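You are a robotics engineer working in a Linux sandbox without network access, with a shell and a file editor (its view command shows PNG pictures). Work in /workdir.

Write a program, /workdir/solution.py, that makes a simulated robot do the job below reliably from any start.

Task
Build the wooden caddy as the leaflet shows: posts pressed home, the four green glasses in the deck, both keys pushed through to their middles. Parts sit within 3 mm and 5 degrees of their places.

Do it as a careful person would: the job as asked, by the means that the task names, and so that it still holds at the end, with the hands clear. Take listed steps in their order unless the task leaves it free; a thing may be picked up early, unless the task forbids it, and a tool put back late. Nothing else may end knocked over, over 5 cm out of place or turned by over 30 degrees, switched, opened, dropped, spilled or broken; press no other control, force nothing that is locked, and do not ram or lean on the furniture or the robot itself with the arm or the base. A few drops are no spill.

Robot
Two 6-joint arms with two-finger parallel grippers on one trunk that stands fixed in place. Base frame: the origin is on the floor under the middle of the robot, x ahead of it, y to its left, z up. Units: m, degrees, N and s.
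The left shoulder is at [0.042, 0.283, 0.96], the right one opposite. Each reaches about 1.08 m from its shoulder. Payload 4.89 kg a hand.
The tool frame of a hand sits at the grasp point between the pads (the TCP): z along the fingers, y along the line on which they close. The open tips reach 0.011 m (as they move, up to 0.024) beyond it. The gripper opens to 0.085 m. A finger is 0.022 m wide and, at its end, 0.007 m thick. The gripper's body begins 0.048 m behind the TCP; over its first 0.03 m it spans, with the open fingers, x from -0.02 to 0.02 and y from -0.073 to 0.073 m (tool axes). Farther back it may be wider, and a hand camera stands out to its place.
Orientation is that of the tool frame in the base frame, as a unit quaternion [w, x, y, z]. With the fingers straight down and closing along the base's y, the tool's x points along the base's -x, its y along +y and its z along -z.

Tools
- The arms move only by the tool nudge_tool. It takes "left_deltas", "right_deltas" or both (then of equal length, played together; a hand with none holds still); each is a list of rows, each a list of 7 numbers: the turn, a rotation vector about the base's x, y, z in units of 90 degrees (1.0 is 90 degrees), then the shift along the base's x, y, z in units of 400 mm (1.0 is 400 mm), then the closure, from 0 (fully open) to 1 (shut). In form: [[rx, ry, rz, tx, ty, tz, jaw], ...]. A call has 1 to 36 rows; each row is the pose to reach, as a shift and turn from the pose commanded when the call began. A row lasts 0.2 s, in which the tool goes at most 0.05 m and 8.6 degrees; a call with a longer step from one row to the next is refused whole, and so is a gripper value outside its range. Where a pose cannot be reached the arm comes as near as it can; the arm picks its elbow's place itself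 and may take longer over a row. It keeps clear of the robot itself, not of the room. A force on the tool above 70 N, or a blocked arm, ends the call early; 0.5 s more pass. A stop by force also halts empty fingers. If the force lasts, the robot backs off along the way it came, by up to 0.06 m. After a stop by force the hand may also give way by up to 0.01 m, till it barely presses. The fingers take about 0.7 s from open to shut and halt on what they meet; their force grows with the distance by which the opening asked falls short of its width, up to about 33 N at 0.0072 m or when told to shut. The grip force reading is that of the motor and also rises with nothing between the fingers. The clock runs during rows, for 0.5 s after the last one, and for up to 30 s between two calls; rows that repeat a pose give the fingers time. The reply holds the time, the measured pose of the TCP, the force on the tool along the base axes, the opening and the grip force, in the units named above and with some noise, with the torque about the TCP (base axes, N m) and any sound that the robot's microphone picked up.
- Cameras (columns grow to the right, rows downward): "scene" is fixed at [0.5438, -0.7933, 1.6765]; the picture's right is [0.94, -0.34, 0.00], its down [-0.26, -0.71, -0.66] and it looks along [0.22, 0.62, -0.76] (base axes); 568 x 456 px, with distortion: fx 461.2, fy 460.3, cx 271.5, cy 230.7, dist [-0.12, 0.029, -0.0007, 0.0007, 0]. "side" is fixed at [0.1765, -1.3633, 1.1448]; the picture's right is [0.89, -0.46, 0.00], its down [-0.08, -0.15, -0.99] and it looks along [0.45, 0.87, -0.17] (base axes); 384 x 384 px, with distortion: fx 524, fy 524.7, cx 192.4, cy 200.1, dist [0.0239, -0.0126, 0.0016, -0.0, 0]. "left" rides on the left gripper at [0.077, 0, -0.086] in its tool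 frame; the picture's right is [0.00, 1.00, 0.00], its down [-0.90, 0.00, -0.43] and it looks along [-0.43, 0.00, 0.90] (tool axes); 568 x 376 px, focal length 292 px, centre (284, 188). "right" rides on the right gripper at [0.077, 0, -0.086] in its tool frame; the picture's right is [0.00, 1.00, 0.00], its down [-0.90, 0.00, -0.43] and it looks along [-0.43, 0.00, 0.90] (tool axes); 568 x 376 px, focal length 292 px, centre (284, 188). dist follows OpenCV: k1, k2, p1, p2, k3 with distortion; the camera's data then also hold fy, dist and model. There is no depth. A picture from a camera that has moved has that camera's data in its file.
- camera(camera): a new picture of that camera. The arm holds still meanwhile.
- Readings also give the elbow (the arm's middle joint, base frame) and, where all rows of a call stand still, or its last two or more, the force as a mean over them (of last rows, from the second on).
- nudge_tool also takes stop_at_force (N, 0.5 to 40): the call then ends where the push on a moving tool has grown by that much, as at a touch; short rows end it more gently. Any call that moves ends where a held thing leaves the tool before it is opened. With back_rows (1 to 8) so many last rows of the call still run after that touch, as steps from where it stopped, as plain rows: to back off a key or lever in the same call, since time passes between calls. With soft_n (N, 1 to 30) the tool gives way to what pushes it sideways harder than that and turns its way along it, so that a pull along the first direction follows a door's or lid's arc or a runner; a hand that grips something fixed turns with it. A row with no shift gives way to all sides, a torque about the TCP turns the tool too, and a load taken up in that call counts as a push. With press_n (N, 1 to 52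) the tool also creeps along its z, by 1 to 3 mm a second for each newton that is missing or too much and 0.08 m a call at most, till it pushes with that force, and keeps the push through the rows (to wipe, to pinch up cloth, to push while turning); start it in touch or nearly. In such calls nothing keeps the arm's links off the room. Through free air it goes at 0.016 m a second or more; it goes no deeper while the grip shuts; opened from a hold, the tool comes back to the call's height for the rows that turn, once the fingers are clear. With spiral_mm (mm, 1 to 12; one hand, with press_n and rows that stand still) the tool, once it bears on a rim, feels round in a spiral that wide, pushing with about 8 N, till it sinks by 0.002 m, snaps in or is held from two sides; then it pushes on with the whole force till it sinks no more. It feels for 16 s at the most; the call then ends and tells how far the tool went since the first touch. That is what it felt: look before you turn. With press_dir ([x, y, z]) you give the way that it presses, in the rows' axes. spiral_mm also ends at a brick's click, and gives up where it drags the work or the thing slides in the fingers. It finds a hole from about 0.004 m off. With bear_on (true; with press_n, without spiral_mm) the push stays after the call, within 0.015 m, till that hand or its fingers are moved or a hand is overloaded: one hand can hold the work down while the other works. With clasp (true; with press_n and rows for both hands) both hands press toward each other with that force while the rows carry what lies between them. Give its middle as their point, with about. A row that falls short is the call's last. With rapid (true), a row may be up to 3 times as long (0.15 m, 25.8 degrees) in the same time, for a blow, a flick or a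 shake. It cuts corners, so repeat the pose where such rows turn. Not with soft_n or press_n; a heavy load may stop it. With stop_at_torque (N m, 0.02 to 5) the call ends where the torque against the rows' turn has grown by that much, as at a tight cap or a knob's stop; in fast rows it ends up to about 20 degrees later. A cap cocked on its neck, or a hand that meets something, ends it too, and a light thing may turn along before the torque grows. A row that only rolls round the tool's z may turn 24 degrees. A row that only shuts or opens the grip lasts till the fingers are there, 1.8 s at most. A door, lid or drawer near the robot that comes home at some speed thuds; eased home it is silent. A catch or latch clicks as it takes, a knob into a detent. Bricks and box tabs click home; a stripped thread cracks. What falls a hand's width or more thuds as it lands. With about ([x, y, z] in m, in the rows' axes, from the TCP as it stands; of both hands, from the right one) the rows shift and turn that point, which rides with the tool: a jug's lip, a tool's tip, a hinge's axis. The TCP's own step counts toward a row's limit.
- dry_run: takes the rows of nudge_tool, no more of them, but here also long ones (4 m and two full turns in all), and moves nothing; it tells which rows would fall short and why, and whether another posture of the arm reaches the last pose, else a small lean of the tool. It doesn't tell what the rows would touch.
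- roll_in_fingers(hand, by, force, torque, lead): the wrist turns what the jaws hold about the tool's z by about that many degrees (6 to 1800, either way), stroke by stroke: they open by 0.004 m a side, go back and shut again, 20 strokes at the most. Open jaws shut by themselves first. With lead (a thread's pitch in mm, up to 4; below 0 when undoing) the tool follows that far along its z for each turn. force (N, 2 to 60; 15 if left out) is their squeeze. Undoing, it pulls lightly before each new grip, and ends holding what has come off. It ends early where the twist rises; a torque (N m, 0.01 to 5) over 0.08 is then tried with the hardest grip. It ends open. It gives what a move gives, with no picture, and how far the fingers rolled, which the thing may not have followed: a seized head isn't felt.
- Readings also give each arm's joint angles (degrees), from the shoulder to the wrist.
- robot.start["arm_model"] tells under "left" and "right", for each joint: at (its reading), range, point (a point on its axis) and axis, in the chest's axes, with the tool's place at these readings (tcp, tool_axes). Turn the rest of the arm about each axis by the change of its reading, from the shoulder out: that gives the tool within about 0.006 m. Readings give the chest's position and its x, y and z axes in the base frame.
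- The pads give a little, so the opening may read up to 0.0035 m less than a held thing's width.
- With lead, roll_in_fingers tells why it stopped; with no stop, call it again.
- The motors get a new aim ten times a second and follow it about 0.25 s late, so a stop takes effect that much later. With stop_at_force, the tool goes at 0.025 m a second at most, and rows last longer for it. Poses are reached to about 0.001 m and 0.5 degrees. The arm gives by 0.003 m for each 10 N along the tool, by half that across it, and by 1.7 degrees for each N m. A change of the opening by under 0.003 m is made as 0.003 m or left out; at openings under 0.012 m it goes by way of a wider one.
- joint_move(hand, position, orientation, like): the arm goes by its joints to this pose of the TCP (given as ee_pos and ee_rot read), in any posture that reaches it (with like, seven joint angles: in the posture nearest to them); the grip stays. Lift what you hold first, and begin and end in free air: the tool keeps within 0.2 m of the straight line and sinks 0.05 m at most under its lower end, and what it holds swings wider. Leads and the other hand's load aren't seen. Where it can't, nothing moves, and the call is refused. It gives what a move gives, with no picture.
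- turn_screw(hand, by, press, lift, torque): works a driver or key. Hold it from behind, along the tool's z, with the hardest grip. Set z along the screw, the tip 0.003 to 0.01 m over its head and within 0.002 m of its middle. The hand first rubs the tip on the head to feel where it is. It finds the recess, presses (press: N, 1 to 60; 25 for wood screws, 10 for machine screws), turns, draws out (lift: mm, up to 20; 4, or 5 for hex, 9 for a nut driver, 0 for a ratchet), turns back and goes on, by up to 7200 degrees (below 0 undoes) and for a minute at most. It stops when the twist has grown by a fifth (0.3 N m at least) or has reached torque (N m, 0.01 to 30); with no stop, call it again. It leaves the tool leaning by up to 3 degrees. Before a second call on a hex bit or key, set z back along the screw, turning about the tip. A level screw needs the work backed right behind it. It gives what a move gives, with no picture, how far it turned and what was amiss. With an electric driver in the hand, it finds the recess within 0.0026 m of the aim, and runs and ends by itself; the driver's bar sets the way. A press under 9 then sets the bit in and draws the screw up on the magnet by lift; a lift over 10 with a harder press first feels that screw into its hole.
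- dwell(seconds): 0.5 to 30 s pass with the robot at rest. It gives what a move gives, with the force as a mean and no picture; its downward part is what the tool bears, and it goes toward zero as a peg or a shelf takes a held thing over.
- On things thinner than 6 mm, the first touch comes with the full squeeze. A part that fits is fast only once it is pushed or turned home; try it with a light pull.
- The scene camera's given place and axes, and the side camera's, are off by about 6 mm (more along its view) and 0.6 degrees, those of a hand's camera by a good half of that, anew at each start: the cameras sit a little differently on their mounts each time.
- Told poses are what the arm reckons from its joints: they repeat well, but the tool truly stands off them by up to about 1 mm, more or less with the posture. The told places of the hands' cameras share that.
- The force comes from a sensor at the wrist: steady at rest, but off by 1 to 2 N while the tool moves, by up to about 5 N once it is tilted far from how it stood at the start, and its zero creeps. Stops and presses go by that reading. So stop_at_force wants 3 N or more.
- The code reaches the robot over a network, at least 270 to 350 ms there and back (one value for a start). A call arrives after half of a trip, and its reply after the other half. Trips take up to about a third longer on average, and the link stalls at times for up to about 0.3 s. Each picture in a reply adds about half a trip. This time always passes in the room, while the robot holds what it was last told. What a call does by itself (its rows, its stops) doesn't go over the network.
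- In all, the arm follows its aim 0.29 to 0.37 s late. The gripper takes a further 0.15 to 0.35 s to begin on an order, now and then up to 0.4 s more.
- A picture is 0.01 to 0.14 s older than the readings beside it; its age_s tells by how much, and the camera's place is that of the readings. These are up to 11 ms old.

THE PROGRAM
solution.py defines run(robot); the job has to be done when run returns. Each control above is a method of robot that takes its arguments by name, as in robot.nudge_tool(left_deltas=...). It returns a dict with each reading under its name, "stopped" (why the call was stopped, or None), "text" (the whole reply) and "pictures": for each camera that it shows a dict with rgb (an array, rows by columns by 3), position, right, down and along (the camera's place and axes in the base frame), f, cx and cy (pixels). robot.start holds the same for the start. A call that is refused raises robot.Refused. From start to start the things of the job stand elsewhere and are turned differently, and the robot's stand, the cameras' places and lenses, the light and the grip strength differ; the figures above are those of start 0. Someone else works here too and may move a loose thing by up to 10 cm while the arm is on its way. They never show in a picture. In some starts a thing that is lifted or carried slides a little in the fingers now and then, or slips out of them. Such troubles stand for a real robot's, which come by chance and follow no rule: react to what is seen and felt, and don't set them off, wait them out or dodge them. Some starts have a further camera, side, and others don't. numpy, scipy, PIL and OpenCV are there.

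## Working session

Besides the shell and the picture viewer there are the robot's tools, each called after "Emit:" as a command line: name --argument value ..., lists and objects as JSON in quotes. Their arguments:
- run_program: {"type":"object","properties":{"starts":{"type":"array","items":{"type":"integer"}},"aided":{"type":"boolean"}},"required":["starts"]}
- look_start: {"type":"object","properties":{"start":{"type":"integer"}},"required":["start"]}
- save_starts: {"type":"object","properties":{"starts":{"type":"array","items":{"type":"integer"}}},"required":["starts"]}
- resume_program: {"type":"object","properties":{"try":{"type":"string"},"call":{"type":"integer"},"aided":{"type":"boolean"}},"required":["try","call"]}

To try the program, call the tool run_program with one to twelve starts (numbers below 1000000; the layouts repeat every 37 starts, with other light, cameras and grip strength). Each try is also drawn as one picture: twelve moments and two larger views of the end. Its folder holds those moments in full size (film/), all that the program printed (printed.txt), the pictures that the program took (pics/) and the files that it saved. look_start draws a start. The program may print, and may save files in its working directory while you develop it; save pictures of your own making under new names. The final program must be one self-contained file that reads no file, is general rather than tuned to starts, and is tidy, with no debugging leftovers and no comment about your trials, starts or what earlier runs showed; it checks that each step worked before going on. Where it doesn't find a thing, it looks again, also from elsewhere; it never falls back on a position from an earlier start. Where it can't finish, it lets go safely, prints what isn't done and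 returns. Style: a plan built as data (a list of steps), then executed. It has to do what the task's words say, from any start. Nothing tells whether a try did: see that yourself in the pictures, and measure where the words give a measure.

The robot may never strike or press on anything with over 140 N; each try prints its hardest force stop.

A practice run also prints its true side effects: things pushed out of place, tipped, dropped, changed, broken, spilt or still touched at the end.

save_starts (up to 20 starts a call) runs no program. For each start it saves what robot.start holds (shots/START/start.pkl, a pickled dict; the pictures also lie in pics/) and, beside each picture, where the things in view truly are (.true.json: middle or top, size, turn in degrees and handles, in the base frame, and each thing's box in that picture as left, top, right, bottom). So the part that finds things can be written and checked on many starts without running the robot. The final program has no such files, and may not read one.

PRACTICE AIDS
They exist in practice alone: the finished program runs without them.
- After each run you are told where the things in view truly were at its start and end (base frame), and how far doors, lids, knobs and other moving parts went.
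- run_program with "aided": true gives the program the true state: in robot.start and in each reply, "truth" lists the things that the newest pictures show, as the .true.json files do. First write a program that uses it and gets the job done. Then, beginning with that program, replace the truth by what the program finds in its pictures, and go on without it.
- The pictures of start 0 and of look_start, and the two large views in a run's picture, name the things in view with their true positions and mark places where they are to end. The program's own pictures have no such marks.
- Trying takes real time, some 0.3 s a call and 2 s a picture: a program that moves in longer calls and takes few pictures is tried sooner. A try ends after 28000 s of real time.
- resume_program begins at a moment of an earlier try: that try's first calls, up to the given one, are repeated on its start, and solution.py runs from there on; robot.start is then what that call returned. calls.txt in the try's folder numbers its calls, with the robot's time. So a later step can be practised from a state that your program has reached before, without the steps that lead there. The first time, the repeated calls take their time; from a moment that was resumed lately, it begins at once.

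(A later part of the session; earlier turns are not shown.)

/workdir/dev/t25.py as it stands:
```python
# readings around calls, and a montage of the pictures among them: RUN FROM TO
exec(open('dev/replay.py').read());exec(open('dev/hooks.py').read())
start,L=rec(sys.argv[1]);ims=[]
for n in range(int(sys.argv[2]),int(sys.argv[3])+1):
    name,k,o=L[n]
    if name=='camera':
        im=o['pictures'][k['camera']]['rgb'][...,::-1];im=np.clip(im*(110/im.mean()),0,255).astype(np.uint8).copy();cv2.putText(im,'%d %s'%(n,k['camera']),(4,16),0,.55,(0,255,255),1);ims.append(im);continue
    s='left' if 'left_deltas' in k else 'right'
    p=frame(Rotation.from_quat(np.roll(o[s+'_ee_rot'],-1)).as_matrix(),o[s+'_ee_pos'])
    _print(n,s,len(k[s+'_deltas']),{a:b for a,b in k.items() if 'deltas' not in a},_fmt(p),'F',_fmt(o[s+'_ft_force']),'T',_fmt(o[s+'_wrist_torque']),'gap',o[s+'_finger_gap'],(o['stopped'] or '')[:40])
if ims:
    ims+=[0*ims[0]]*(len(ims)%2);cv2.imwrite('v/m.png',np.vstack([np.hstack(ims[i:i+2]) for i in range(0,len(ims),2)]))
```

```bash
cd /workdir && cat src/p5_caddy.py src/p4_scout.py dev/hooks.py
```

```text
# ------------------------------------------------------------------ the caddy and its places

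STAGE = 5  # mm that a part is let down between two checks


@dataclass
class Kind:
    """How parts of one shape are gripped and put in. Lengths in mm, angles in degrees."""
    shape: object
    holds: tuple  # where along it the fingers may close, the best first
    depths: tuple  # how far the finger tips may reach past its axis, the best first
    tilts: tuple  # least, best and most lean of the hand toward the part's +x end
    rolls: int  # how many turns about its length leave it the same
    reversible: bool  # whether its two ends are alike
    way: np.ndarray  # the direction in which it goes in, in the axes of the caddy's base
    ledges: tuple  # how far before its seat it comes to edges on which it may catch
    leeway: float  # how far short of its seat it may seem to be in the end
    focus: float  # where the other hand looks meanwhile: so far before the seat
    sight: tuple  # and from where: distance, azimuth and dip

    @property
    def travel(self):
        """From the part's first touch to its seat."""
        return self.ledges[0]

    @cached_property
    def symmetries(self):
        turns = turn(X, np.arange(self.rolls) * 360 / self.rolls)
        return np.concatenate([turns, turn(Z, 180) @ turns]) if self.reversible else turns


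POSTS = Kind(POST, holds=(10, 20, 0, 30, -15), depths=(6, 3, 0, -2), tilts=(10, 35, 65), rolls=2, reversible=False,
             way=-Z, ledges=(14,), leeway=3, focus=-65, sight=(200, 35, 40))
DECKS = Kind(DECK, holds=(0, 12, -12, 25, -25, 45, -45), depths=(11, 8, 5, 2), tilts=(-30, 0, 30), rolls=2,
             reversible=True, way=-Z, ledges=(133, 98), leeway=2.5, focus=110, sight=(250, 35, 40))
GLASSES = Kind(GLASS, holds=(18, 10, 0, -10, -17), depths=(9, 5, 2), tilts=(0, 90, 180), rolls=24, reversible=False,
               way=-Z, ledges=(34,), leeway=3, focus=20, sight=(200, 35, 40))
HANDLES = Kind(HANDLE, holds=(0, 15, -15, 30, -30, 50, -50), depths=(12, 9, 6, 3), tilts=(-40, 0, 40), rolls=2,
               reversible=True, way=-Z, ledges=(37, 17), leeway=2.5, focus=20, sight=(250, 35, 40))
KEYS = Kind(KEY, holds=(-26, -24, -28), depths=(5, 3, 1, -1, -3), tilts=(-60, -30, 0), rolls=4, reversible=True,
            way=-Y, ledges=(40,), leeway=2, focus=20, sight=(160, 85, 25))


@dataclass(eq=False)
class Place:
    """Where a part belongs: along the caddy's base and above its middle (mm), and how it is turned."""
    kind: Kind
    along: float
    height: float
    attitude: np.ndarray

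    @property
    def seats(self):
        """All the equally good poses of the part, in the axes of the base."""
        return shift(np.array([self.along, 0, self.height]) * MM) @ self.attitude @ self.kind.symmetries


class Caddy:
    """The base and the parts fitted to it so far."""

    def __init__(self):
        self.base, self.fitted = Part(BASE), {}

    def settle(self):
        """Lets the base's x point to the left, and the fitted parts follow the base."""
        self.base.shape, self.base.pose = BASE, leftward(self.base.pose)
        for part in self.fitted.values():
            part.pose = self.base.pose @ part.seat

    def add(self, place, part, seat):
        part.seat, self.fitted[place] = seat, part
        self.settle()

    def remove(self, place):
        self.fitted.pop(place).seat = None

    def lose(self):
        """From now on, the base is sought together with the wood that stands on it."""
        wood = [(part.shape, part.seat) for part in self.fitted.values() if part.shape.colour == "wood"]
        self.base.shape = assembly("caddy", [(BASE, np.eye(4)), *wood])
        for part in self.base, *self.fitted.values():
            part.lose()

    def body(self, scale=1, rock=0.05, but=None):
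        """The base with its posts, free to slide a little and to rock by so many degrees."""
        posts = [part for part in self.fitted.values() if part.shape is POST and part is not but]
        return Body([self.base, *posts],
                    freedom((rock, 0.05, 0.4 * scale), (1.2 * scale, 1.2 * scale, 0.4 + rock / 2), self.base.pose))

    def way(self, place):
        return rotate(self.base.pose, place.kind.way)

    def before(self, place, distance):
        """The shift from the seat back along the way in."""
        return shift(-distance * self.way(place))

    def shortfall(self, place, part):
        """How far the part still has to go along the way in."""
        return (apply(self.base.pose, place.seats[0, :3, 3]) - part.middle) @ self.way(place)

    def stages(self, place, part):
        """Where (mm before the seat) the stages of the way in begin that the part is not yet through."""
        levels = np.arange(place.kind.travel, -2, -STAGE)
        return levels[max(np.sum(levels > self.shortfall(place, part) / MM + 1) - 1, 0):]

    def engages(self, place, part):
        """Whether the part is somewhere on its way in."""
        short = self.shortfall(place, part)
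        there = self.before(place, short) @ self.base.pose @ place.seats[0]
        return (abs(short) < (place.kind.travel + 2) * MM and norm(there[:3, 3] - part.middle) < 6 * MM
                and abs(there[:3, 0] @ part.pose[:3, 0]) > 0.95)

    def retreat(self, place):
        """From the seat to where the part is held to be measured."""
        return -(place.kind.travel * MM + HOVER) * self.way(place)


# ------------------------------------------------------------------ choosing grips

APPROACH = shift(-0.06 * Z)  # from a grip back along the fingers
LIFT = shift(0.04 * Z)
HOVER = 0.025  # how far from its first touch a part is held to be measured
LET_GO = 7 * MM  # how much wider the fingers open to let go
OPENINGS = (24, 3), (14, 3), (7, 2), (2, 0.5), (-2, 0)  # mm: wider than the part by, and spare beyond that


def grasps(kind, pose):
    """Tool poses (in the part's axes) that grip a part lying in that pose, and how poor each is."""
    least, best, most = kind.tilts
    hold, depth, tilt, side = grid(kind.holds, kind.depths, np.arange(least, most + 1, 5), (0, 180)).T
    poses = (shift(np.outer(hold * MM, X)) @ turn(Y, tilt) @ DOWN @ turn(Z, side)
             @ shift(np.outer(depth * MM - tip_reach(kind.shape.width), Z)))
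    costs = np.abs(hold - kind.holds[0]) / 40 + (kind.depths[0] - depth) / 8 + ((tilt - best) / 35) ** 2
    if kind is POSTS:
        costs += side / 90  # the camera should face the tenon
    poses, costs = (kind.symmetries[:, None] @ poses).reshape(-1, 4, 4), np.tile(costs, len(kind.symmetries))
    slant = np.abs(poses[:, :3, 1] @ pose[2, :3])
    usable = (slant < slant.min() + 0.1) & (poses[:, :3, 2] @ pose[2, :3] < -0.3)
    return poses[usable], costs[usable]


def strain(arm, poses):
    """A cost that grows toward the limits of the arm's reach."""
    slack = arm.slack(poses)
    return np.where((slack > 1) & (poses[..., 2, 2] < -0.15), np.exp(-np.maximum(slack, 0) / 8), np.inf)


def passage(tools, retreat, count=6):
    """Tool poses at a target, each with so many more on the way there from its retreat and on the way off."""
    tools, shares = tools[..., None, :, :], np.arange(1, count + 1)[:, None] / count
    return np.concatenate([tools, shift(shares * retreat) @ tools, tools @ shift(shares * APPROACH[:3, 3])], -3)


def delivery_cost(arm, tools, retreat, rolls):
    """How poor tool poses at a target are for an arm whose last joint comes from these rolls."""
    return strain(arm, passage(tools, retreat, 1)).sum(-1) + np.abs(arm.solve(tools)[0][:, 5] - rolls) / 300


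def room_along(arm, paths, part):
    """The hand's least clearance along each path, with the fingers opened to let the part go."""
    return arm.clearance(paths, part.shape.width + LET_GO, [part], 0.01).min(-1)


def tightness(clearance):
    """A cost that grows as the hand comes near to touching something."""
    return np.where(clearance > MM, ramp(clearance, 7 * MM, 0), np.inf)


def openings(arm, part, tools):
    """For each tool pose, the first of OPENINGS with which it can close in on the part; else -1."""
    choices = np.full(len(tools), -1)
    for index, (wider, spare) in enumerate(np.array(OPENINGS) * MM):
        todo = choices < 0
        if todo.any():
            way_in = tools[todo, None] @ shift(np.outer([0, -0.012, -0.03, -0.06], Z))
            free = np.minimum(arm.clearance(way_in, part.shape.width + wider + spare, enough=0.01).min(-1),
                              arm.clearance(tools[todo], part.shape.width + min(wider, 0), [part], 0.01))
            choices[todo] = np.where(free > min(spare, 1.2 * MM), index, -1)
    return choices


@dataclass
class Grip:
    cost: float
    arm: Arm
    part: Part
    grasp: np.ndarray  # the tool's pose in the part's axes
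    opening: float
    target: np.ndarray  # where the part can be brought with it


def better_grip(best, arm, part, kind, targets, retreat):
    """The best grip so far, or a better one with which this arm can bring this part to a target."""
    local, costs = grasps(kind, part.pose)
    picks = part.pose @ local
    costs = costs + strain(arm, picks) + strain(arm, picks @ APPROACH) + strain(arm, LIFT @ picks)
    for tried in arm.tried:
        costs += np.exp(-norm(step_between(tried, picks) / np.repeat([0.4, 0.02], 3)))
    local, picks, costs = (values[np.isfinite(costs)] for values in (local, picks, costs))
    rolls = arm.solve(picks)[0][:, 5]
    costs = costs + norm(arm.foot - part.middle) + np.abs(rolls) / 600
    costs = np.transpose([costs + delivery_cost(arm, target @ local, retreat, rolls) for target in targets])
    order = np.argsort(costs, None)[:np.isfinite(costs).sum()]
    choices = {}
    for first in range(0, len(order), 40):
        rows, columns = np.unravel_index(order[first:first + 40], costs.shape)
        if best and best.cost < costs[rows[0], columns[0]] + 0.05:
            break
        new = list(set(rows) - set(choices))
        choices.update(zip(new, openings(arm, part, picks[new])))
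        rows, columns = np.compress([choices[row] >= 0 for row in rows], [rows, columns], 1)
        paths = passage(targets[columns] @ local[rows], retreat)
        free = room_along(arm, paths[:, :1], part) > MM
        for row, column, tight in zip(rows[free], columns[free], tightness(room_along(arm, paths[free], part))):
            cost = costs[row, column] + 0.3 * choices[row] + tight
            if cost < (best.cost if best else np.inf):
                opening = part.shape.width + OPENINGS[choices[row]][0] * MM
                best = Grip(cost, arm, part, local[row], opening, targets[column])
    return best


def best_grip(arms, parts, kind, targets, retreat):
    best = None
    for arm, part in sorted(itertools.product(arms, parts), key=lambda pair: norm(pair[0].foot - pair[1].middle)):
        best = better_grip(best, arm, part, kind, targets, retreat)
    note("grip", best and best.cost)
    return best


def free_spots(room, part):
    """Poses in which the part could rest on the board with room around it, the best first."""
    along, across, yaw = grid(np.arange(-0.28, 0.29, 0.04), np.arange(-0.08, 0.13, 0.04), (0, 90, 180, 270)).T
    spots = shift(np.column_stack([along, across, np.full(len(yaw), 4.5 * MM)])) @ turn(Z, yaw)
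    poses = (room.board.pose @ spots @ part.shape.stances[0][0])[::4 if part.shape is GLASS else 1]
    skins = apply(poses, part.shape.skin)
    space = np.min([other.distance(skins).min(-1) for other in room.known(but=[part, room.board])], 0)
    order = np.argsort(0.1 * norm(poses[:, :3, 3] - part.middle) - np.minimum(space, 0.07))
    return [pose for pose in poses[order[space[order] > 0.02]] if rests(Part(part.shape, pose), room, MM)]


def resting_place(arm, kind, source):
    """A pose in which the arm can put its load down: where it came from, or on a free spot."""
    poses = np.array([source, *free_spots(arm.room, arm.load)[:12]])[:, None] @ kind.symmetries
    paths = passage(poses @ inverse(arm.grip), LIFT[:3, 3], 2)
    free = arm.clearance(paths, kind.shape.width + LET_GO, enough=MM).min(-1)
    costs = strain(arm, paths).mean(-1) - np.maximum(free / MM, -8) + paths[..., 0, 2, 2]
    costs[1:] += 2
    return poses.reshape(-1, 4, 4)[costs.argmin()]


def best_seat(arm, caddy, place):
    """The seat, out of the equal ones, that suits the arm's present grip best."""
    tools = caddy.base.pose @ place.seats @ inverse(arm.grip)
    if caddy.engages(place, arm.load):
        return place.seats[norm(step_between(arm.pose, tools)).argmin()]
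    paths = passage(tools, caddy.retreat(place))
    costs = 3 * strain(arm, paths).mean(-1) + np.abs(arm.solve(tools)[0][:, 5] - arm.solve(arm.aim)[0][5]) / 300
    costs += ramp(arm.clearance(paths[:, -1], FULL_GAP), 0.02, -0.01)  # room to open the fingers afterwards
    costs += 2 * tightness(room_along(arm, paths, arm.load) + 0.5 * MM)
    if np.isinf(costs.min()):
        raise Trouble(f"the {arm.load.shape.name} cannot be fitted with this grip")
    return place.seats[costs.argmin()]


# ------------------------------------------------------------------ finding the parts

SURE, LIKELY, POSSIBLE = 0.5, 0.38, 0.28  # degrees of likeness
FLOORS = 9, 19, 0, 29, 63  # mm above the table: board, strips, table, base, fitted deck
# Views for each arm's half of the board: along it, across it, distance, azimuth and dip.
SURVEY = [(0.3, 0.11, 0.3, 0, 90), (0.3, -0.07, 0.3, 0, 90), (0.14, 0.03, 0.24, 0, 55),
          (0.12, 0.05, 0.24, -90, 55), (0.2, 0.03, 0.24, 90, 70), (0.0, 0.05, 0.22, -30, 80)]
SWEEP = [(0.33, -0.07), (0.33, 0.13), (0.07, 0.13), (0.07, -0.1), (-0.15, 0.03), (-0.37, -0.07), (-0.37, 0.13)]


def leftward(pose):
    return pose if pose[1, 0] > 0 else pose @ turn(Z, 180)


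class Scout:
    """Moves the hand cameras about to find the board and the loose parts."""

    def __init__(self, room, caddy, arms):
        self.room, self.caddy, self.arms = room, caddy, arms

    def on_board(self, along, across):
        return apply(self.room.board.pose, np.array([along, across, 0.015]))

    def look_at(self, point, distance, sights):
        """Pictures of the point by the nearer free hand, along those of the sight lines it can get near."""
        arm = min((arm for arm in self.arms if not arm.load), key=lambda arm: norm(arm.foot - point))
        arm.other.park()
        arm.open()
        pictures = []
        for sight in np.atleast_2d(sights):
            with contextlib.suppress(Trouble):
                pictures.append(arm.view(point, distance, sight))
        return pictures

    def plausible(self, shape, found, least):
        """The found poses over that likeness which could be further parts, the best first."""
        poses = []
        for value, pose in sorted(found, key=lambda entry: -entry[0]):
            apart = all(Part(shape, other).distance(pose[:3, 3]) > 0 for other in poses)
            if value > least and apart and rests(Part(shape, pose), self.room, 3 * MM):
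                note("plausible", shape.name, least, value, pose)
                poses.append(pose)
        return poses

    def accept(self, shape, found, least):
        for part, pose in zip(self.room.missing(shape), self.plausible(shape, found, least)):
            part.pose = pose

    def examine(self, part, lean):
        """The likeness and the pose of a doubtful find, as close views from three sides show them."""
        pictures = self.look_at(part.middle, 0.16 + part.shape.half[2], heading((-75, 0, 75), -55))
        if not pictures:
            return 0.0, part.pose
        return max((settled(Part(part.shape, pose), pictures, lean) for pose in (part.pose, end_for_end(part.pose))),
                   key=lambda entry: entry[0])

    def spot(self, shape, pictures, lean=0.3, sure=SURE):
        """Gives the missing parts of this shape the poses that the pictures, or closer ones, bear out."""
        if not self.room.missing(shape):
            return
        pictures = [picture.without(self.room.known()) for picture in pictures]
        corners = np.array([self.on_board(*corner)[:2] for corner in grid((-0.57, 0.48), (-0.21, 0.29))])
        region = np.array([corners.min(0), corners.max(0)])
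        found = []
        for floors in FLOORS[:3], FLOORS[3:]:
            if self.room.missing(shape):
                for floor in floors:
                    found += candidates(shape, self.room, pictures, region, self.room.table + floor * MM, lean)
                self.accept(shape, found, sure)
        examined = []
        for pose in self.plausible(shape, found, POSSIBLE)[:len(self.room.missing(shape)) + 2]:
            if self.room.missing(shape):
                examined.append(self.examine(Part(shape, pose), lean))
                note("examined", shape.name, *examined[-1])
                self.accept(shape, examined, sure)
        self.accept(shape, examined, LIKELY)

    def spot_all(self, pictures, lean=0.3):
        self.spot(self.caddy.base.shape, pictures, lean)
        if self.caddy.base.pose is not None:
            self.caddy.settle()
            for shape in DECK, POST, HANDLE, KEY, GLASS:
                self.spot(shape, pictures, lean)

    def find_board(self):
        for ahead, aside in (0.62, 0.2), (0.7, 0.28), (0.5, 0.24):
            pictures = []
            for arm in self.arms:
                arm.go(shift([ahead, arm.sign * aside, 1.15]) @ turn(Y, 12) @ DOWN)
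                pictures.append(arm.look())
                arm.grey = pictures[-1].grey()
            stance, level = BOARD.stances[0]
            for pose in proposals(BOARD, shift(TABLE_HEIGHT * Z) @ stance, TABLE_HEIGHT + level, pictures,
                                  np.array([[0.4, -0.3], [1.0, 0.3]]))[:1]:
                self.room.board.pose = leftward(pose)
                calibrate([self.room.board], pictures)
                note("board", likeness(self.room.board, pictures), self.room.board.pose)
                for shape in DECK, BASE, POST, HANDLE:
                    self.spot(shape, pictures, sure=POSSIBLE)
                if len(self.room.known()) > 3:
                    return pictures
            self.room.forget()
        raise Trouble("the work board with the wooden parts is not to be seen")

    def survey(self):
        """Looks the board over from several sides, calibrates the cameras and finds the parts."""
        self.room.forget()
        pictures = self.find_board()
        for arm in self.arms:
            arm.other.park()
            for along, across, distance, azimuth, dip in SURVEY:
                point, azimuth = self.on_board(arm.sign * along, across), arm.sign * azimuth
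                with contextlib.suppress(Trouble):
                    pictures.append(arm.view(point, distance, heading(azimuth, -dip), -azimuth))
        wooden = self.room.known(but=[self.room.board])
        calibrate(wooden, pictures)
        fit(self.room.board, pictures, freedom((0.02, 0.02, 0.5), (3, 3, 1)))
        for part in wooden:
            part.pose = None
        self.spot_all(pictures)

    def search(self):
        """Looks for the missing parts where they were last, then all over the board and around it."""
        self.room.wary = True
        last = [np.array([*part.last_seen[:2], self.room.table + 0.02])
                for part in self.room.missing() if part.last_seen is not None]
        everywhere = [self.on_board(*point) for point in SWEEP]
        pictures = []
        for points, sights in (last, heading((-70, 70), -65)), (everywhere, -Z), (everywhere, heading(0, -55)):
            if points and self.room.missing():
                note("search", len(points), [part.shape.name for part in self.room.missing()])
                pictures += [picture for point in points for picture in self.look_at(point, 0.28, sights)]
                self.spot_all(pictures, lean=3)
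        self.room.wary = False




# ---- DEV HOOKS
import pickle as _pk, time as _tm, traceback as _tb, os as _os
_LOG=[];_N=[0]
def _fmt(w):
    if isinstance(w,np.ndarray):
        if w.shape==(4,4): return 'p%s x%s z%s'%(_fmt((w[:3,3]*1000)),_fmt(w[:3,0]),_fmt(w[:3,2]))
        if w.shape==(6,): return '<%s|%s>'%(_fmt(np.degrees(w[:3]))[1:-1],_fmt(w[3:]*1000)[1:-1])
        return '['+' '.join(_fmt(x) for x in w)+']'
    if isinstance(w,(list,tuple)): return '['+' '.join(_fmt(x) for x in w)+']'
    if isinstance(w,(float,np.floating)): return '%.1f'%w if abs(w)>=10 else '%.2f'%w if abs(w)>=.1 or abs(w)<.005 else '%.3f'%w
    return str(w)
def note(*words):
    line='#%d '%_N[0]+' '.join(_fmt(w) for w in words)
    if _os.environ.get('REPLAY'): _print(line)
    else:
        with open('notes.txt','a') as f: f.write(line+'\n')
import builtins as _b
_print=_b.print
def print(*a):
    if not _os.environ.get('REPLAY'): _print(*a)
    note('PRINT',*a)
class _Rec:
    def __init__(s,r):
        s.r=r;s.start=r.start;s.Refused=r.Refused;s.f=open('rec.pkl','wb');_pk.dump(dict(r.start),s.f)
    def __getattr__(s,n):
        def call(**k):
            o=getattr(s.r,n)(**k);_N[0]+=1;_pk.dump((n,k,dict(o)),s.f);s.f.flush()
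            t=o['text']
            if 'heard' in t: note('HEARD',t[t.index('heard'):][:60].split('\n')[0])
            if o['stopped'] and 'stop_at_force' not in k: note('STOPPED',o['stopped'])
            if 'out of reach' in t: note('REACH')
            return o
        return call
_STATE=None;_CP={}
def checkpoint(job,label):
    P=job.room.parts
    d=dict(board=job.room.board.pose,wary=job.room.wary,parts=[{k:v for k,v in vars(p).items() if k!='shape'} for p in P],fitted={PLACES.index(s):P.index(p) for s,p in job.caddy.fitted.items()},label=label,source=job.source and (next(i for i,p in enumerate(PLACES) if p.kind is job.source[0]),job.source[1]),
      arms=[dict({k:getattr(a,k) for k in('aim','opening','mount','grey','grip','pose','gap','force')},load=P.index(a.load) if a.load else None) for a in job.arms])
    note('CHECKPOINT',label)
    if not _os.environ.get('REPLAY'): _CP[_N[0]]=d;_pk.dump(_CP,open('cp.pkl','wb'))
def restore(robot,d):
    job=Job(robot);P=job.room.parts;job.room.board.pose=d['board'];job.room.wary=d['wary']
    for p,v in zip(P,d['parts']): vars(p).update(v)
    job.caddy.fitted.update({PLACES[i]:P[j] for i,j in d['fitted'].items()});job.label=d['label'];job.source=d.get('source') and (PLACES[d['source'][0]].kind,d['source'][1])
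    for a,v in zip(job.arms,d['arms']): vars(a).update(v);a.load=None if v['load'] is None else P[v['load']]
    if P[0].pose is None: P[0].shape=assembly('caddy',[(BASE,np.eye(4))]+[(p.shape,p.seat) for p in job.caddy.fitted.values() if p.shape.colour=='wood'])
    return job
def resumed(job):
    for step in PLAN[[s.name for s in PLAN].index(job.label):]:
        if not job.carry_out(step): break
_run=run
def run(robot):
    t=_tm.time();c=_tm.process_time()
    try:
        if _STATE:
            import base64
            st,d,n=_pk.loads(base64.b64decode(_STATE));r=_Rec(robot);r.start=st;_N[0]=n;resumed(restore(r,d))
        else: _run(_Rec(robot))
    except Exception: print(_tb.format_exc()[-900:])
    note('END real %.0f cpu %.0f'%(_tm.time()-t,_tm.process_time()-c))
```

```bash
cd /workdir && python3 dev/sum.py 022 143 179; ls runs/022_start143; grep -n "" runs/022_start143/notes.txt | sed -n '1,400p' | grep -n -E "^[0-9]+:#?(27[0-9]|28[0-9]|29[0-9]|30[0-9])\b" | cut -c1-260 | head -60
```

```text
022_start143 ang=1.7 base=0.65 err.d=0.63 err.g=1.3 err.h=0.54 err.k=4.9 err.p=1.5 held.d=0.71 held.g=0.61 held.h=0.76 held.k=0.64 held.p=0.67 pick.g=0.65 pick.k=0.6 pick.w=0.83 press=25 rock=0.46 seat.d=0.73 seat.g=0.61 seat.h=0.64 seat.k=0.59 seat.p=0.65 snaps=2 torque=0.13
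     #40 ! the post slipped out of the fingers; #40 search 1 [post]; #127 slide d 3.2mm 1.0d; #159 caught d 7.86; #280 slide g 3.6mm 1.2d; #280 cannot follow; #281 ! the glass does not go in; #415 ! the key does not sit in its place; #441 ! The caddy is built.; 1327s
022_start179 ang=1.4 base=0.7 err.d=0.92 err.g=1.2 err.h=0.49 err.k=1 err.p=1.4 held.d=0.64 held.g=0.58 held.h=0.68 held.k=0.69 held.p=0.67 pick.g=0.077 pick.k=0.45 pick.w=0.84 press=25 rock=0.31 seat.d=0.68 seat.g=0.59 seat.h=0.69 seat.k=0.57 seat.p=0.67 snaps=2 torque=0.14
     #38 exam g 0.34; #38 search 7 [glass]; #262 ! no hand can get a grip on the glass; #262 search 5 [caddy glass handle key key]; #286 ! the glass is not where it was; #286 search 1 [glass]; #298 ! the fingers did not get round the glass; #298 search 1 [glass]; #311 ! the fingers did not get round the glass; #311 search 1 [glass]; #461 ! The caddy is built.; 1435s
calls.txt
cp.pkl
film
film.png
notes.txt
pics
printed.txt
rec.pkl
solution.py
173:173:#273 gap 0.044 None
174:174:#280 measure [[0.24 0.75] [0.64 0.75] [0.65 0.75]] <0.74 -2.90 -0.15|-2.08 -0.83 -9.67> <0.00 -0.007 0.13|0.14 0.28 -0.21>
175:175:#280 cannot follow
176:176:#281 PRINT put glass 4 in the deck: the glass does not go in
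177:177:#281 CHECKPOINT put glass 4 in the deck
178:178:#288 grip 1.63
179:179:#290 pick right glass 0.70 <-0.030 -0.00 -0.00|-1.75 0.94 -0.14> p[868.6 -338.6 831.2] x[-0.93 0.25 -0.26] z[0.25 -0.067 -0.97] 0.070
180:180:#294 gap 0.046 None
181:181:#300 measure [[0.67 0.72] [0.68 0.73] [0.68 0.72]] <0.93 -0.89 -0.22|-1.09 -0.95 -0.16> <-0.00 0.00 -0.017|-0.17 0.17 -0.24>
182:182:#304 measure [[0.61 0.73] [0.62 0.73] [0.62 0.73]] <0.00 0.38 0.00|0.15 -0.014 0.15> <0.00 -0.00 0.15|-0.092 -0.16 -0.072>
183:183:#305 entry <0.053 0.14 -0.10|-0.65 0.21 -0.26>
184:184:#307 stage 34 0.020 False
185:185:#308 stage 29 -0.020 False
186:186:#309 stage 24 -0.090 False
```

```bash
cd /workdir && sed -n '168,180p;215,270p' runs/022_start143/notes.txt | cut -c1-230; sed -n '1,60p' src/p2_arm.py | sed -n '38,60p'
```

```text
#266 gauge [0.65 0.60 0.60 0.23 0.23] caddy <0.010 -0.098 -0.031|0.29 0.81 -0.036>
#266 confirm <-0.87 -1.44 0.012|0.56 -0.065 -1.17>
#266 CHECKPOINT put glass 4 in the deck
#266 grip 1.47
#269 pick right glass 0.65 <-0.051 -0.00 -0.00|-0.23 1.31 -0.11> p[872.7 -337.3 831.4] x[-0.25 0.93 -0.26] z[0.069 -0.25 -0.97] 0.070
#273 gap 0.044 None
#280 measure [[0.24 0.75] [0.64 0.75] [0.65 0.75]] <0.74 -2.90 -0.15|-2.08 -0.83 -9.67> <0.00 -0.007 0.13|0.14 0.28 -0.21>
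#280 cannot follow
#281 PRINT put glass 4 in the deck: the glass does not go in
#281 CHECKPOINT put glass 4 in the deck
#288 grip 1.63
#290 pick right glass 0.70 <-0.030 -0.00 -0.00|-1.75 0.94 -0.14> p[868.6 -338.6 831.2] x[-0.93 0.25 -0.26] z[0.25 -0.067 -0.97] 0.070
#294 gap 0.046 None
#355 pick left key 0.63 <0.007 0.11 -0.20|0.14 -0.36 -0.027> p[853.4 264.2 800.9] x[-0.87 0.00 -0.50] z[0.50 0.00 -0.87] 0.034
#359 gap 0.010 None
#364 measure [[0.72 0.84] [0.73 0.84] [0.74 0.85]] <0.037 0.64 0.10|1.16 -0.41 -1.64> <0.005 -0.00 -0.077|0.089 -0.89 0.010>
#368 measure [[0.64 0.80] [0.65 0.80] [0.65 0.80]] <-0.008 0.17 0.077|0.088 0.011 -0.060> <0.00 -0.00 -0.006|0.16 0.23 0.14>
#369 entry <-0.17 -0.14 0.036|-0.12 0.34 0.29>
#372 gauge [0.61] caddy <0.00 -0.022 -0.035|-0.24 0.24 -0.25>
#372 thread 31.9 33.5 [-0.50 0.40 -0.70]
#375 gauge [0.63] caddy <0.00 -0.082 0.012|0.053 0.24 -0.25>
#375 thread 2.56 2.91 [-1.10 0.70 -0.80]
#381 gauge [0.68 0.63 0.62 0.62 0.23] caddy <0.019 -0.039 -0.036|-0.037 0.38 -0.082>
#381 confirm <0.35 1.05 0.068|0.26 -0.17 -0.67>
#381 CHECKPOINT push the right key through
#381 grip 1.11
#384 pick left key 0.60 <-0.007 0.11 -0.22|0.49 -0.29 0.024> p[852.3 204.1 800.1] x[-0.82 0.00 -0.57] z[0.57 0.00 -0.82] 0.034
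#388 gap 0.010 None
#394 measure [[0.78 0.87] [0.80 0.87] [0.78 0.87]] <0.034 -0.079 0.19|1.68 -0.24 -1.37> <-0.00 0.009 -0.036|0.058 -0.036 -0.069>
#398 measure [[0.69 0.84] [0.68 0.84] [0.69 0.84]] <-0.026 0.23 0.099|0.20 -0.076 -0.28> <-0.007 0.012 0.009|-0.32 0.26 -0.020>
#399 entry <-0.27 0.065 0.44|-0.079 0.72 0.26>
#402 gauge [0.71] caddy <-0.00 0.076 0.15|0.015 -0.070 -0.048>
#402 thread 30.9 32.5 [-1.10 0.50 -0.80]
#405 gauge [0.59] caddy <0.00 0.070 0.021|0.13 0.064 -0.22>
#405 thread -1.07 3.23 [-0.40 0.70 -1.10]
#411 gauge [0.65 0.59 0.59 0.20 0.20] caddy <-0.00 0.10 0.11|-0.21 0.15 -0.16>
#411 confirm <0.59 0.32 -0.026|-4.66 0.15 -0.57>
#415 gauge [0.61 0.56 0.27 0.28 0.15] caddy <-0.007 0.100 0.027|0.46 -0.64 -0.29>
#415 confirm <0.13 -0.00 -0.17|-4.74 0.36 -1.06>
#415 PRINT push the right key through: the key does not sit in its place
#415 CHECKPOINT push the right key through
#415 grip 0.90
#418 pick right key 0.64 <-0.00 0.010 0.16|0.55 -0.57 0.099> p[808.0 -156.5 945.1] x[-0.87 0.005 -0.50] z[0.50 0.00 -0.87] 0.034
#422 gap 0.010 None
#426 gauge [0.62] caddy <0.00 0.46 -0.14|-0.14 -0.38 -0.083>
#426 thread 5.53 4.18 [-0.70 -1.20 1.70]
#429 gauge [0.62] caddy <-0.00 0.37 -0.072|-0.40 -0.20 -0.25>
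#429 thread 4.18 3.28 [-0.10 -1.30 1.20]
#435 gauge [0.65 0.59 0.58 0.20 0.20] caddy <0.013 0.096 0.13|-0.022 0.090 -0.25>
#435 confirm <-0.37 0.46 0.28|-0.028 -0.20 -0.65>
#435 CHECKPOINT check the left key again
#439 gauge [0.63 0.59 0.20 0.20 0.063] caddy <0.00 -0.045 0.15|0.76 0.18 -0.26>
#439 confirm <-0.14 0.24 -0.21|0.10 -0.47 -0.99>
#439 CHECKPOINT take the hands away
#441 PRINT The caddy is built.
#441 END real 1327 cpu 90
        if self.board.pose is None:
            return (points[..., 2] - radii - self.table - 0.2).min(-1)
        unseen = [0.19 if part.seat is not None else 0.07 for part in self.parts if part.pose is None]
        if unseen and self.wary:
            free = np.minimum(free, points[..., 2] - radii - self.table - max(unseen))
        for part in self.known(ignore):
            extent = np.abs(part.pose[:3, :3]) @ part.shape.half + enough
            near = points[..., 2] - radii < part.middle[2] + extent[2]
            near[near] = (np.abs(points[near] - part.middle) < extent + radii[near, None]).all(-1)
            if near.any():
                free[near] = np.minimum(free[near], part.distance(points[near]) - radii[near])
        local = apply(inverse(self.board.pose), points) + self.grace * Y
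        near = local[..., 1] - radii - enough < -BOARD.half[1]
        for pose, solid in self.BEHIND:
            free[near] = np.minimum(free[near], box_distance(solid, apply(inverse(pose), local[near])) - radii[near])
        return free.min(-1)


# ------------------------------------------------------------------ the arms

FULL_GAP = 0.085
DOWN = frame(np.diag([-1.0, 1.0, -1.0]))
BACK_BOX = box((-52, -29), (-16, 16), (-122, -82))  # the housing on the side away from the camera
```

```bash
cd /workdir && sed -n '60,128p' src/p2_arm.py; grep -E "^#(2[5-9][0-9]|3[0-4][0-9]) " runs/022_start179/notes.txt | cut -c1-220
```

```text
BACK_BOX = box((-52, -29), (-16, 16), (-122, -82))  # the housing on the side away from the camera
HAND_BALLS = np.array([[0, 0, -98, 39], [0, 0, -125, 41], [0, 0, -155, 43], [0, 0, -190, 45], [0, 0, -230, 50],
                       [0, 0, -255, 50], [82, 0, -97, 31], [55, 0, -128, 22]]) * MM


def tip_reach(gap):
    """How far the finger tips stand beyond the TCP: they swing on links as they close."""
    link = 0.057
    return 0.024 - link + np.sqrt(link ** 2 - (gap / 2 - 0.0062) ** 2)


def finger_solids(gap):
    """Boxes for the fingers, the palm and the back of the hand."""
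    inner, tip = gap / 2 / MM, tip_reach(gap) / MM
    pieces = [(11, inner, inner + 7.5, tip - 20, tip), (11, inner, inner + 11, tip - 38, tip - 20),
              (14, inner + 1, inner + 20, tip - 50, tip - 37), (20, 0, 30, -80, -48)]
    return [box((-half, half), (side * near, side * far), (back, front))
            for half, near, far, back, front in pieces for side in (1, -1)] + [BACK_BOX]


def link_balls(gap):
    """Balls (middle and radius) along the inner link and the kneed outer link of each finger."""
    inner, tip = gap / 2 / MM, tip_reach(gap) / MM
    knee = 61, tip - 51 - np.sqrt(47 ** 2 - (35.5 - inner) ** 2)
    links = [(np.linspace((inner + 7.5, tip - 44.5), (13, -77), 6), (-13, 0, 13)),
             (np.linspace((inner + 25.5, tip - 51), knee, 6), (-8, 8)), (np.linspace(knee, (40, -81), 3), (0,))]
    return np.array([(x, side * y, z, 9) for line, xs in links for y, z in line for x in xs for side in (1, -1)]) * MM


def finger_balls(gap):
    """A few large balls round the fingers and their links."""
    inner = gap / 2 / MM
    pieces = [(inner + 4, 10, 14), (inner + 6, -10, 16), (inner + 16, -38, 26), (50, -70, 28)]
    return np.array([(0, side * y, z, radius) for y, z, radius in pieces for side in (1, -1)]) * MM


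def pointing(directions, point):
    """Frames at the point with their z along each direction, in 16 rolls about it."""
    axes = np.cross(-Z, directions)
    leans = frame(matrix(unit(axes) * np.arctan2(norm(axes), -directions[:, 2])[:, None]), point)
    return leans[:, None] @ turn(Z, np.arange(-180, 180, 22.5)) @ DOWN


def eased(count):
    share = np.arange(1, count + 1) / count
    return share * share * (3 - 2 * share)


class Arm:
    """One arm: its kinematics, the pose last commanded, its readings and what it carries."""

    def __init__(self, robot, side, room):
        self.robot, self.side, self.room = robot, side, room
        self.sign = 1 if side == "left" else -1
        self.other = self.reserved = None
        self.load = self.grip = None  # the part held, and its pose in the tool's axes
        self.tried = []  # tool poses of the grips tried in this step
        self.guard = {}  # the stop with which it travels once it has bumped into something
        model = robot.start["arm_model"][side]
        joints, across = np.array(model["point"]), np.array(model["axis"][1])
        self.foot = joints[0] + robot.start["chest position"]
        self.upper, self.fore = norm(np.cross(joints[[3, 4]] - joints[[1, 3]], across))
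        self.wrist, self.hand = np.abs(np.array(model["axis"][5:]) @ (model["tcp"] - joints[5]))
        self.offset = (joints[6] - joints[0]) @ across
        self.read(robot.start)
        self.aim, self.opening = self.pose, FULL_GAP
        self.rest = shift([0.37, self.sign * 0.49, 1.1]) @ DOWN
        shot = robot.start["pictures"][side]
        camera = frame(np.transpose([shot["right"], shot["down"], shot["along"]]), shot["position"])
#250 stage 34 0.030 False
#251 stage 29 0.030 False
#252 stage 24 -0.00 False
#253 stage 19 0.030 False
#254 stage 14 -0.040 False
#255 stage 9 0.040 False
#256 stage 4 0.030 False
#257 stage -1 0.030 False
#257 slid 0.60 [-1.90 -0.30 8.90]
#262 gauge [0.59 0.55 0.54 0.55 0.23] caddy <-0.010 -0.15 0.12|0.42 0.90 0.38>
#262 confirm <-0.85 0.56 -0.12|0.37 -0.17 0.36>
#262 CHECKPOINT put glass 4 in the deck
#262 grip None
#262 grip None
#262 grip None
#262 grip None
#262 grip None
#262 grip None
#262 grip None
#262 grip None
#262 grip None
#262 PRINT put glass 4 in the deck: no hand can get a grip on the glass
#262 CHECKPOINT put glass 4 in the deck
#262 search 5 [caddy glass handle key key]
#283 plausible caddy 0.50 0.63 p[800.2 29.6 777.6] x[0.00 1.00 -0.00] z[0.00 0.00 1.00]
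#283 plausible handle 0.50 0.84 p[604.4 30.3 784.6] x[-0.00 1.00 0.00] z[-0.011 -0.00 1.00]
#283 plausible key 0.50 0.66 p[838.9 315.2 782.5] x[-1.00 -0.00 0.013] z[0.013 0.007 1.00]
#283 plausible key 0.50 0.64 p[839.6 256.0 781.1] x[-1.00 -0.015 0.060] z[0.060 -0.011 1.00]
#283 plausible glass 0.50 0.52 p[891.5 -289.7 787.7] x[-0.029 0.95 0.31] z[0.012 -0.31 0.95]
#283 plausible glass 0.28 0.33 p[833.9 501.2 780.9] x[-0.073 1.00 0.037] z[-0.00 -0.037 1.00]
#283 plausible glass 0.28 0.31 p[941.4 -263.2 781.8] x[0.033 1.00 0.033] z[-0.00 -0.033 1.00]
#283 plausible glass 0.28 0.31 p[503.2 -250.9 794.8] x[0.025 0.043 1.00] z[-1.00 0.00 0.025]
#283 grip 3.83
#286 pick right glass 0.077 <0.014 0.022 -1.85|4.57 -0.38 0.059> p[896.2 -262.0 805.6] x[0.00 -0.74 0.67] z[-0.00 -0.67 -0.74] 0.070
#286 PRINT put glass 4 in the deck: the glass is not where it was
#286 CHECKPOINT put glass 4 in the deck
#286 search 1 [glass]
#291 plausible glass 0.50 0.51 p[902.3 -353.9 781.3] x[0.29 -0.96 0.010] z[0.00 0.011 1.00]
#291 grip None
#291 grip 8.22
#291 grip 1.38
#294 pick right glass 0.57 <-0.15 -0.049 0.90|-0.32 1.54 -0.29> p[899.3 -343.8 795.1] x[0.27 -0.83 -0.49] z[-0.15 0.46 -0.87] 0.044
#297 gap 0.044 stopped in row 13 (right hand): the force on the tool changed by as much as was asked; the commanded pose now lies on the row's line, as far along as the tool got
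#298 PRINT put glass 4 in the deck: the fingers did not get round the glass
#298 CHECKPOINT put glass 4 in the deck
#298 search 1 [glass]
#304 plausible glass 0.50 0.52 p[903.8 -353.1 781.4] x[0.26 -0.96 0.089] z[-0.020 0.087 1.00]
#304 plausible glass 0.28 0.30 p[941.8 -210.4 781.4] x[0.035 1.00 0.011] z[0.00 -0.011 1.00]
#304 grip None
#304 grip 8.36
#304 grip 1.38
#307 pick right glass 0.68 <0.21 0.062 0.52|0.47 -0.68 -0.67> p[903.8 -352.1 797.5] x[0.24 -0.87 -0.42] z[-0.12 0.41 -0.91] 0.044
#310 gap 0.045 stopped in row 13 (right hand): the force on the tool changed by as much as was asked; the commanded pose now lies on the row's line, as far along as the tool got
#311 PRINT put glass 4 in the deck: the fingers did not get round the glass
#311 CHECKPOINT put glass 4 in the deck
#311 search 1 [glass]
#316 plausible glass 0.50 0.54 p[903.8 -352.0 780.3] x[0.26 -0.96 0.089] z[-0.020 0.087 1.00]
#316 grip None
#316 grip 9.30
#316 grip 1.38
#318 pick right glass 0.69 <0.43 0.13 0.98|0.024 -0.20 -0.48> p[903.5 -350.6 796.6] x[0.25 -0.87 -0.43] z[-0.12 0.41 -0.90] 0.044
#322 gap 0.041 None
#332 pick right glass 0.53 <-0.45 0.35 0.00|-0.72 0.032 -0.24> p[808.0 -246.8 830.4] x[-0.49 0.83 -0.26] z[0.12 -0.23 -0.96] 0.070
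#336 gap 0.045 None
#343 measure [[0.61 0.70] [0.61 0.69] [0.61 0.69]] <-0.031 -0.60 0.014|-0.54 -0.15 0.085> <0.012 -0.012 -0.027|-0.48 0.87 -0.057>
#347 measure [[0.62 0.73] [0.62 0.73] [0.62 0.73]] <-0.009 0.29 -0.008|0.25 0.086 -0.097> <-0.00 -0.006 0.050|0.21 -0.48 0.18>
#348 entry <-0.20 0.041 0.16|-0.38 -0.38 0.49>
```

```bash
cd /workdir && for r in runs/022_start*; do echo $r; grep -E "thread|confirm" $r/notes.txt | tail -8 | cut -c1-70 | tr '\n' ';'; echo; done; python3 dev/t25.py 022_start179 292 326 | cut -c1-200
```

```text
runs/022_start124
#336 confirm <-0.058 -0.15 0.013|-0.063 0.52 -0.36>;#357 thread 32.2 34.2 [1.00 -0.70 -0.80];#360 thread 1.84 2.03 [0.60 -0.60 0.00];#366 confirm <0.41 0.57 -0.19|-0.074 0.32 -0.47>;#387 thread 31.7 33.6 [0.00 -2.40 -0.20];#390 thread 3.15 3.44 [-0.30 -2.30 -0.40];#396 confirm <0.18 -0.14 -0.47|1.72 -0.034 -0.81>;#400 confirm <-0.19 0.14 -0.21|-0.61 0.47 -0.89>;
runs/022_start127
#338 confirm <-0.044 0.097 0.043|-0.063 -0.52 -0.35>;#359 thread 31.6 32.9 [-1.00 0.90 0.20];#362 thread 2.63 3.25 [0.00 1.20 -0.50];#368 confirm <0.45 0.46 0.26|-0.043 0.11 -0.69>;#389 thread 30.6 32.5 [0.10 1.40 -0.10];#392 thread 3.69 3.70 [-0.80 1.20 0.70];#398 confirm <0.76 1.03 0.77|0.36 0.37 -0.83>;#403 confirm <0.48 0.20 -0.048|-0.81 0.19 -0.89>;
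runs/022_start133
#328 confirm <0.045 -0.060 -0.015|0.67 0.21 0.15>;#348 thread 31.7 33.1 [-0.80 -0.30 -1.00];#351 thread 1.79 2.69 [-0.70 0.20 -0.40];#357 confirm <0.40 0.46 -0.27|-0.88 0.30 -0.67>;#377 thread 30.3 33.0 [-0.70 -0.30 -1.10];#380 thread 3.52 3.35 [-0.90 0.60 -0.40];#386 confirm <0.81 0.83 0.51|0.85 0.54 -0.65>;#390 confirm <-0.080 0.27 -0.63|-1.65 0.075 -0.96>;
runs/022_start143
#402 thread 30.9 32.5 [-1.10 0.50 -0.80];#405 thread -1.07 3.23 [-0.40 0.70 -1.10];#411 confirm <0.59 0.32 -0.026|-4.66 0.15 -0.57>;#415 confirm <0.13 -0.00 -0.17|-4.74 0.36 -1.06>;#426 thread 5.53 4.18 [-0.70 -1.20 1.70];#429 thread 4.18 3.28 [-0.10 -1.30 1.20];#435 confirm <-0.37 0.46 0.28|-0.028 -0.20 -0.65>;#439 confirm <-0.14 0.24 -0.21|0.10 -0.47 -0.99>;
runs/022_start177
#319 confirm <-0.010 -0.18 0.14|0.26 -0.54 -0.056>;#339 thread 30.8 32.9 [-1.60 0.70 0.80];#342 thread 2.66 2.95 [-1.40 0.80 0.70];#348 confirm <0.35 0.41 -0.025|-0.10 0.014 -0.55>;#369 thread 32.1 33.4 [-1.80 -0.60 0.80];#372 thread 2.23 2.69 [-1.80 -0.20 0.70];#378 confirm <0.66 0.20 -0.95|-0.29 0.13 -0.65>;#382 confirm <0.11 -0.32 -0.20|-0.75 0.35 -0.92>;
runs/022_start179
#394 confirm <0.30 -0.45 -0.024|0.33 -0.28 -0.23>;#415 thread 32.6 32.8 [0.80 0.10 -0.60];#418 thread 3.23 3.24 [0.80 0.00 -0.20];#424 confirm <0.31 0.62 -0.18|0.25 -0.018 -0.66>;#446 thread 31.4 33.0 [0.60 0.40 -0.60];#449 thread 3.62 3.33 [0.70 -0.20 -0.50];#455 confirm <1.11 0.77 0.11|-0.22 0.54 -0.70>;#459 confirm <0.14 0.27 -0.78|-0.32 -0.31 -0.92>;
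292 right 36 {} p[884.6 -373.5 872.2] x[-0.93 -0.30 -0.22] z[0.055 0.48 -0.88] F [-0.30 1.50 0.80] T [-0.25 0.00 -0.080] gap 0.0847 
293 right 23 {} p[908.6 -373.1 847.4] x[0.25 -0.83 -0.49] z[-0.15 0.47 -0.87] F [0.10 1.30 1.30] T [-0.26 0.030 0.010] gap 0.0847 
295 right 1 {} p[908.6 -373.1 847.4] x[0.25 -0.83 -0.49] z[-0.15 0.47 -0.87] F [0.20 1.20 1.30] T [-0.25 0.030 0.010] gap 0.0441 
296 right 2 {} p[905.9 -364.9 834.5] x[0.27 -0.83 -0.49] z[-0.15 0.46 -0.87] F [-0.10 1.50 1.30] T [-0.27 0.00 0.010] gap 0.0441 
297 right 13 {'stop_at_force': 8} p[900.2 -344.1 798.1] x[0.27 -0.83 -0.48] z[-0.15 0.46 -0.87] F [0.50 1.10 0.80] T [-0.19 0.090 0.020] gap 0.0441 stopped in row 13 (right hand): the forc
298 right 8 {} p[908.4 -372.2 847.4] x[0.27 -0.83 -0.49] z[-0.16 0.46 -0.87] F [0.60 1.50 1.00] T [-0.24 0.10 0.030] gap 0.0441 
299 right 29 {} p[370.2 -490.0 1099.8] x[-1.00 -0.00 -0.00] z[0.00 0.00 -1.00] F [0.60 0.20 -0.10] T [-0.010 0.11 -0.020] gap 0.0441 
300 right 1 {} p[370.3 -490.0 1099.7] x[-1.00 -0.00 -0.00] z[0.00 0.00 -1.00] F [0.50 0.20 0.00] T [-0.010 0.090 -0.010] gap 0.0847 
301 right 24 {} p[890.5 -317.8 954.3] x[-0.37 0.92 -0.072] z[0.011 -0.073 -1.00] F [0.00 -0.30 0.10] T [0.030 0.020 -0.010] gap 0.0847 
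303 right 11 {} p[892.3 -457.5 924.3] x[-0.43 0.66 0.61] z[-0.00 0.68 -0.74] F [0.40 1.90 0.80] T [-0.31 0.10 0.00] gap 0.0847 
305 right 36 {} p[910.3 -376.2 852.9] x[0.23 -0.88 -0.42] z[-0.11 0.40 -0.91] F [0.60 1.10 0.80] T [-0.19 0.11 0.00] gap 0.0847 
306 right 1 {} p[910.3 -376.3 852.9] x[0.24 -0.88 -0.42] z[-0.12 0.40 -0.91] F [0.40 1.20 0.80] T [-0.21 0.080 0.00] gap 0.0847 
308 right 1 {} p[910.3 -376.3 852.9] x[0.24 -0.88 -0.42] z[-0.12 0.40 -0.91] F [0.40 1.20 1.00] T [-0.21 0.070 0.00] gap 0.0448 
309 right 2 {} p[908.9 -369.9 838.1] x[0.24 -0.88 -0.42] z[-0.12 0.40 -0.91] F [0.10 1.10 1.00] T [-0.20 0.010 0.010] gap 0.0448 
310 right 13 {'stop_at_force': 8} p[904.5 -352.3 800.6] x[0.25 -0.87 -0.42] z[-0.11 0.41 -0.91] F [0.10 1.40 0.70] T [-0.22 0.040 -0.010] gap 0.0448 stopped in row 13 (right hand): the forc
311 right 8 {} p[910.5 -377.4 851.7] x[0.25 -0.87 -0.42] z[-0.12 0.41 -0.91] F [0.30 1.60 0.40] T [-0.24 0.060 0.010] gap 0.0448 
312 right 1 {} p[910.5 -377.4 851.6] x[0.25 -0.87 -0.42] z[-0.12 0.41 -0.91] F [0.30 1.30 0.40] T [-0.20 0.070 0.00] gap 0.0847 
313 right 16 {} p[866.0 -249.4 919.8] x[0.27 -0.64 0.72] z[0.25 -0.67 -0.69] F [0.60 -2.90 -1.40] T [0.16 0.030 0.060] gap 0.0847 
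315 right 11 {} p[863.3 -387.5 950.1] x[0.33 -0.95 0.028] z[0.28 0.067 -0.96] F [-0.30 0.60 -0.50] T [-0.080 -0.020 -0.060] gap 0.0847 
317 right 8 {} p[909.6 -374.9 851.8] x[0.23 -0.88 -0.42] z[-0.11 0.41 -0.91] F [0.20 1.10 0.70] T [-0.19 0.060 0.010] gap 0.0847 
319 right 1 {} p[909.6 -374.9 851.9] x[0.23 -0.88 -0.42] z[-0.11 0.41 -0.91] F [0.20 1.10 0.80] T [-0.21 0.050 0.00] gap 0.0448 
320 right 2 {} p[909.1 -369.1 836.9] x[0.24 -0.87 -0.43] z[-0.12 0.41 -0.90] F [0.40 0.90 1.00] T [-0.18 0.10 0.010] gap 0.0448 
321 right 13 {'stop_at_force': 8} p[903.6 -350.2 797.4] x[0.25 -0.87 -0.43] z[-0.12 0.41 -0.90] F [-1.00 0.70 3.70] T [-0.20 -0.10 0.00] gap 0.0448 
322 right 1 {} p[903.3 -350.0 796.6] x[0.25 -0.87 -0.43] z[-0.12 0.41 -0.90] F [0.70 1.20 1.30] T [-0.21 0.11 0.020] gap 0.041 
323 right 6 {} p[903.2 -350.1 836.7] x[0.25 -0.87 -0.42] z[-0.12 0.41 -0.91] F [0.30 1.20 0.10] T [-0.20 0.060 0.010] gap 0.041 
324 right 33 {} p[798.1 -238.0 840.0] x[0.35 -0.36 0.86] z[0.61 -0.61 -0.51] F [0.60 -2.80 -2.20] T [0.050 -0.080 0.21] gap 0.041 
325 right 16 {'stop_at_force': 6} p[798.7 -238.2 799.4] x[0.35 -0.35 0.87] z[0.61 -0.62 -0.50] F [-0.40 -3.50 2.60] T [-0.10 -0.16 0.19] gap 0.0407 
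326 right 1 {} p[798.7 -238.2 799.4] x[0.35 -0.35 0.87] z[0.62 -0.61 -0.49] F [0.30 -3.00 -1.70] T [0.040 -0.12 0.25] gap 0.0475 
```

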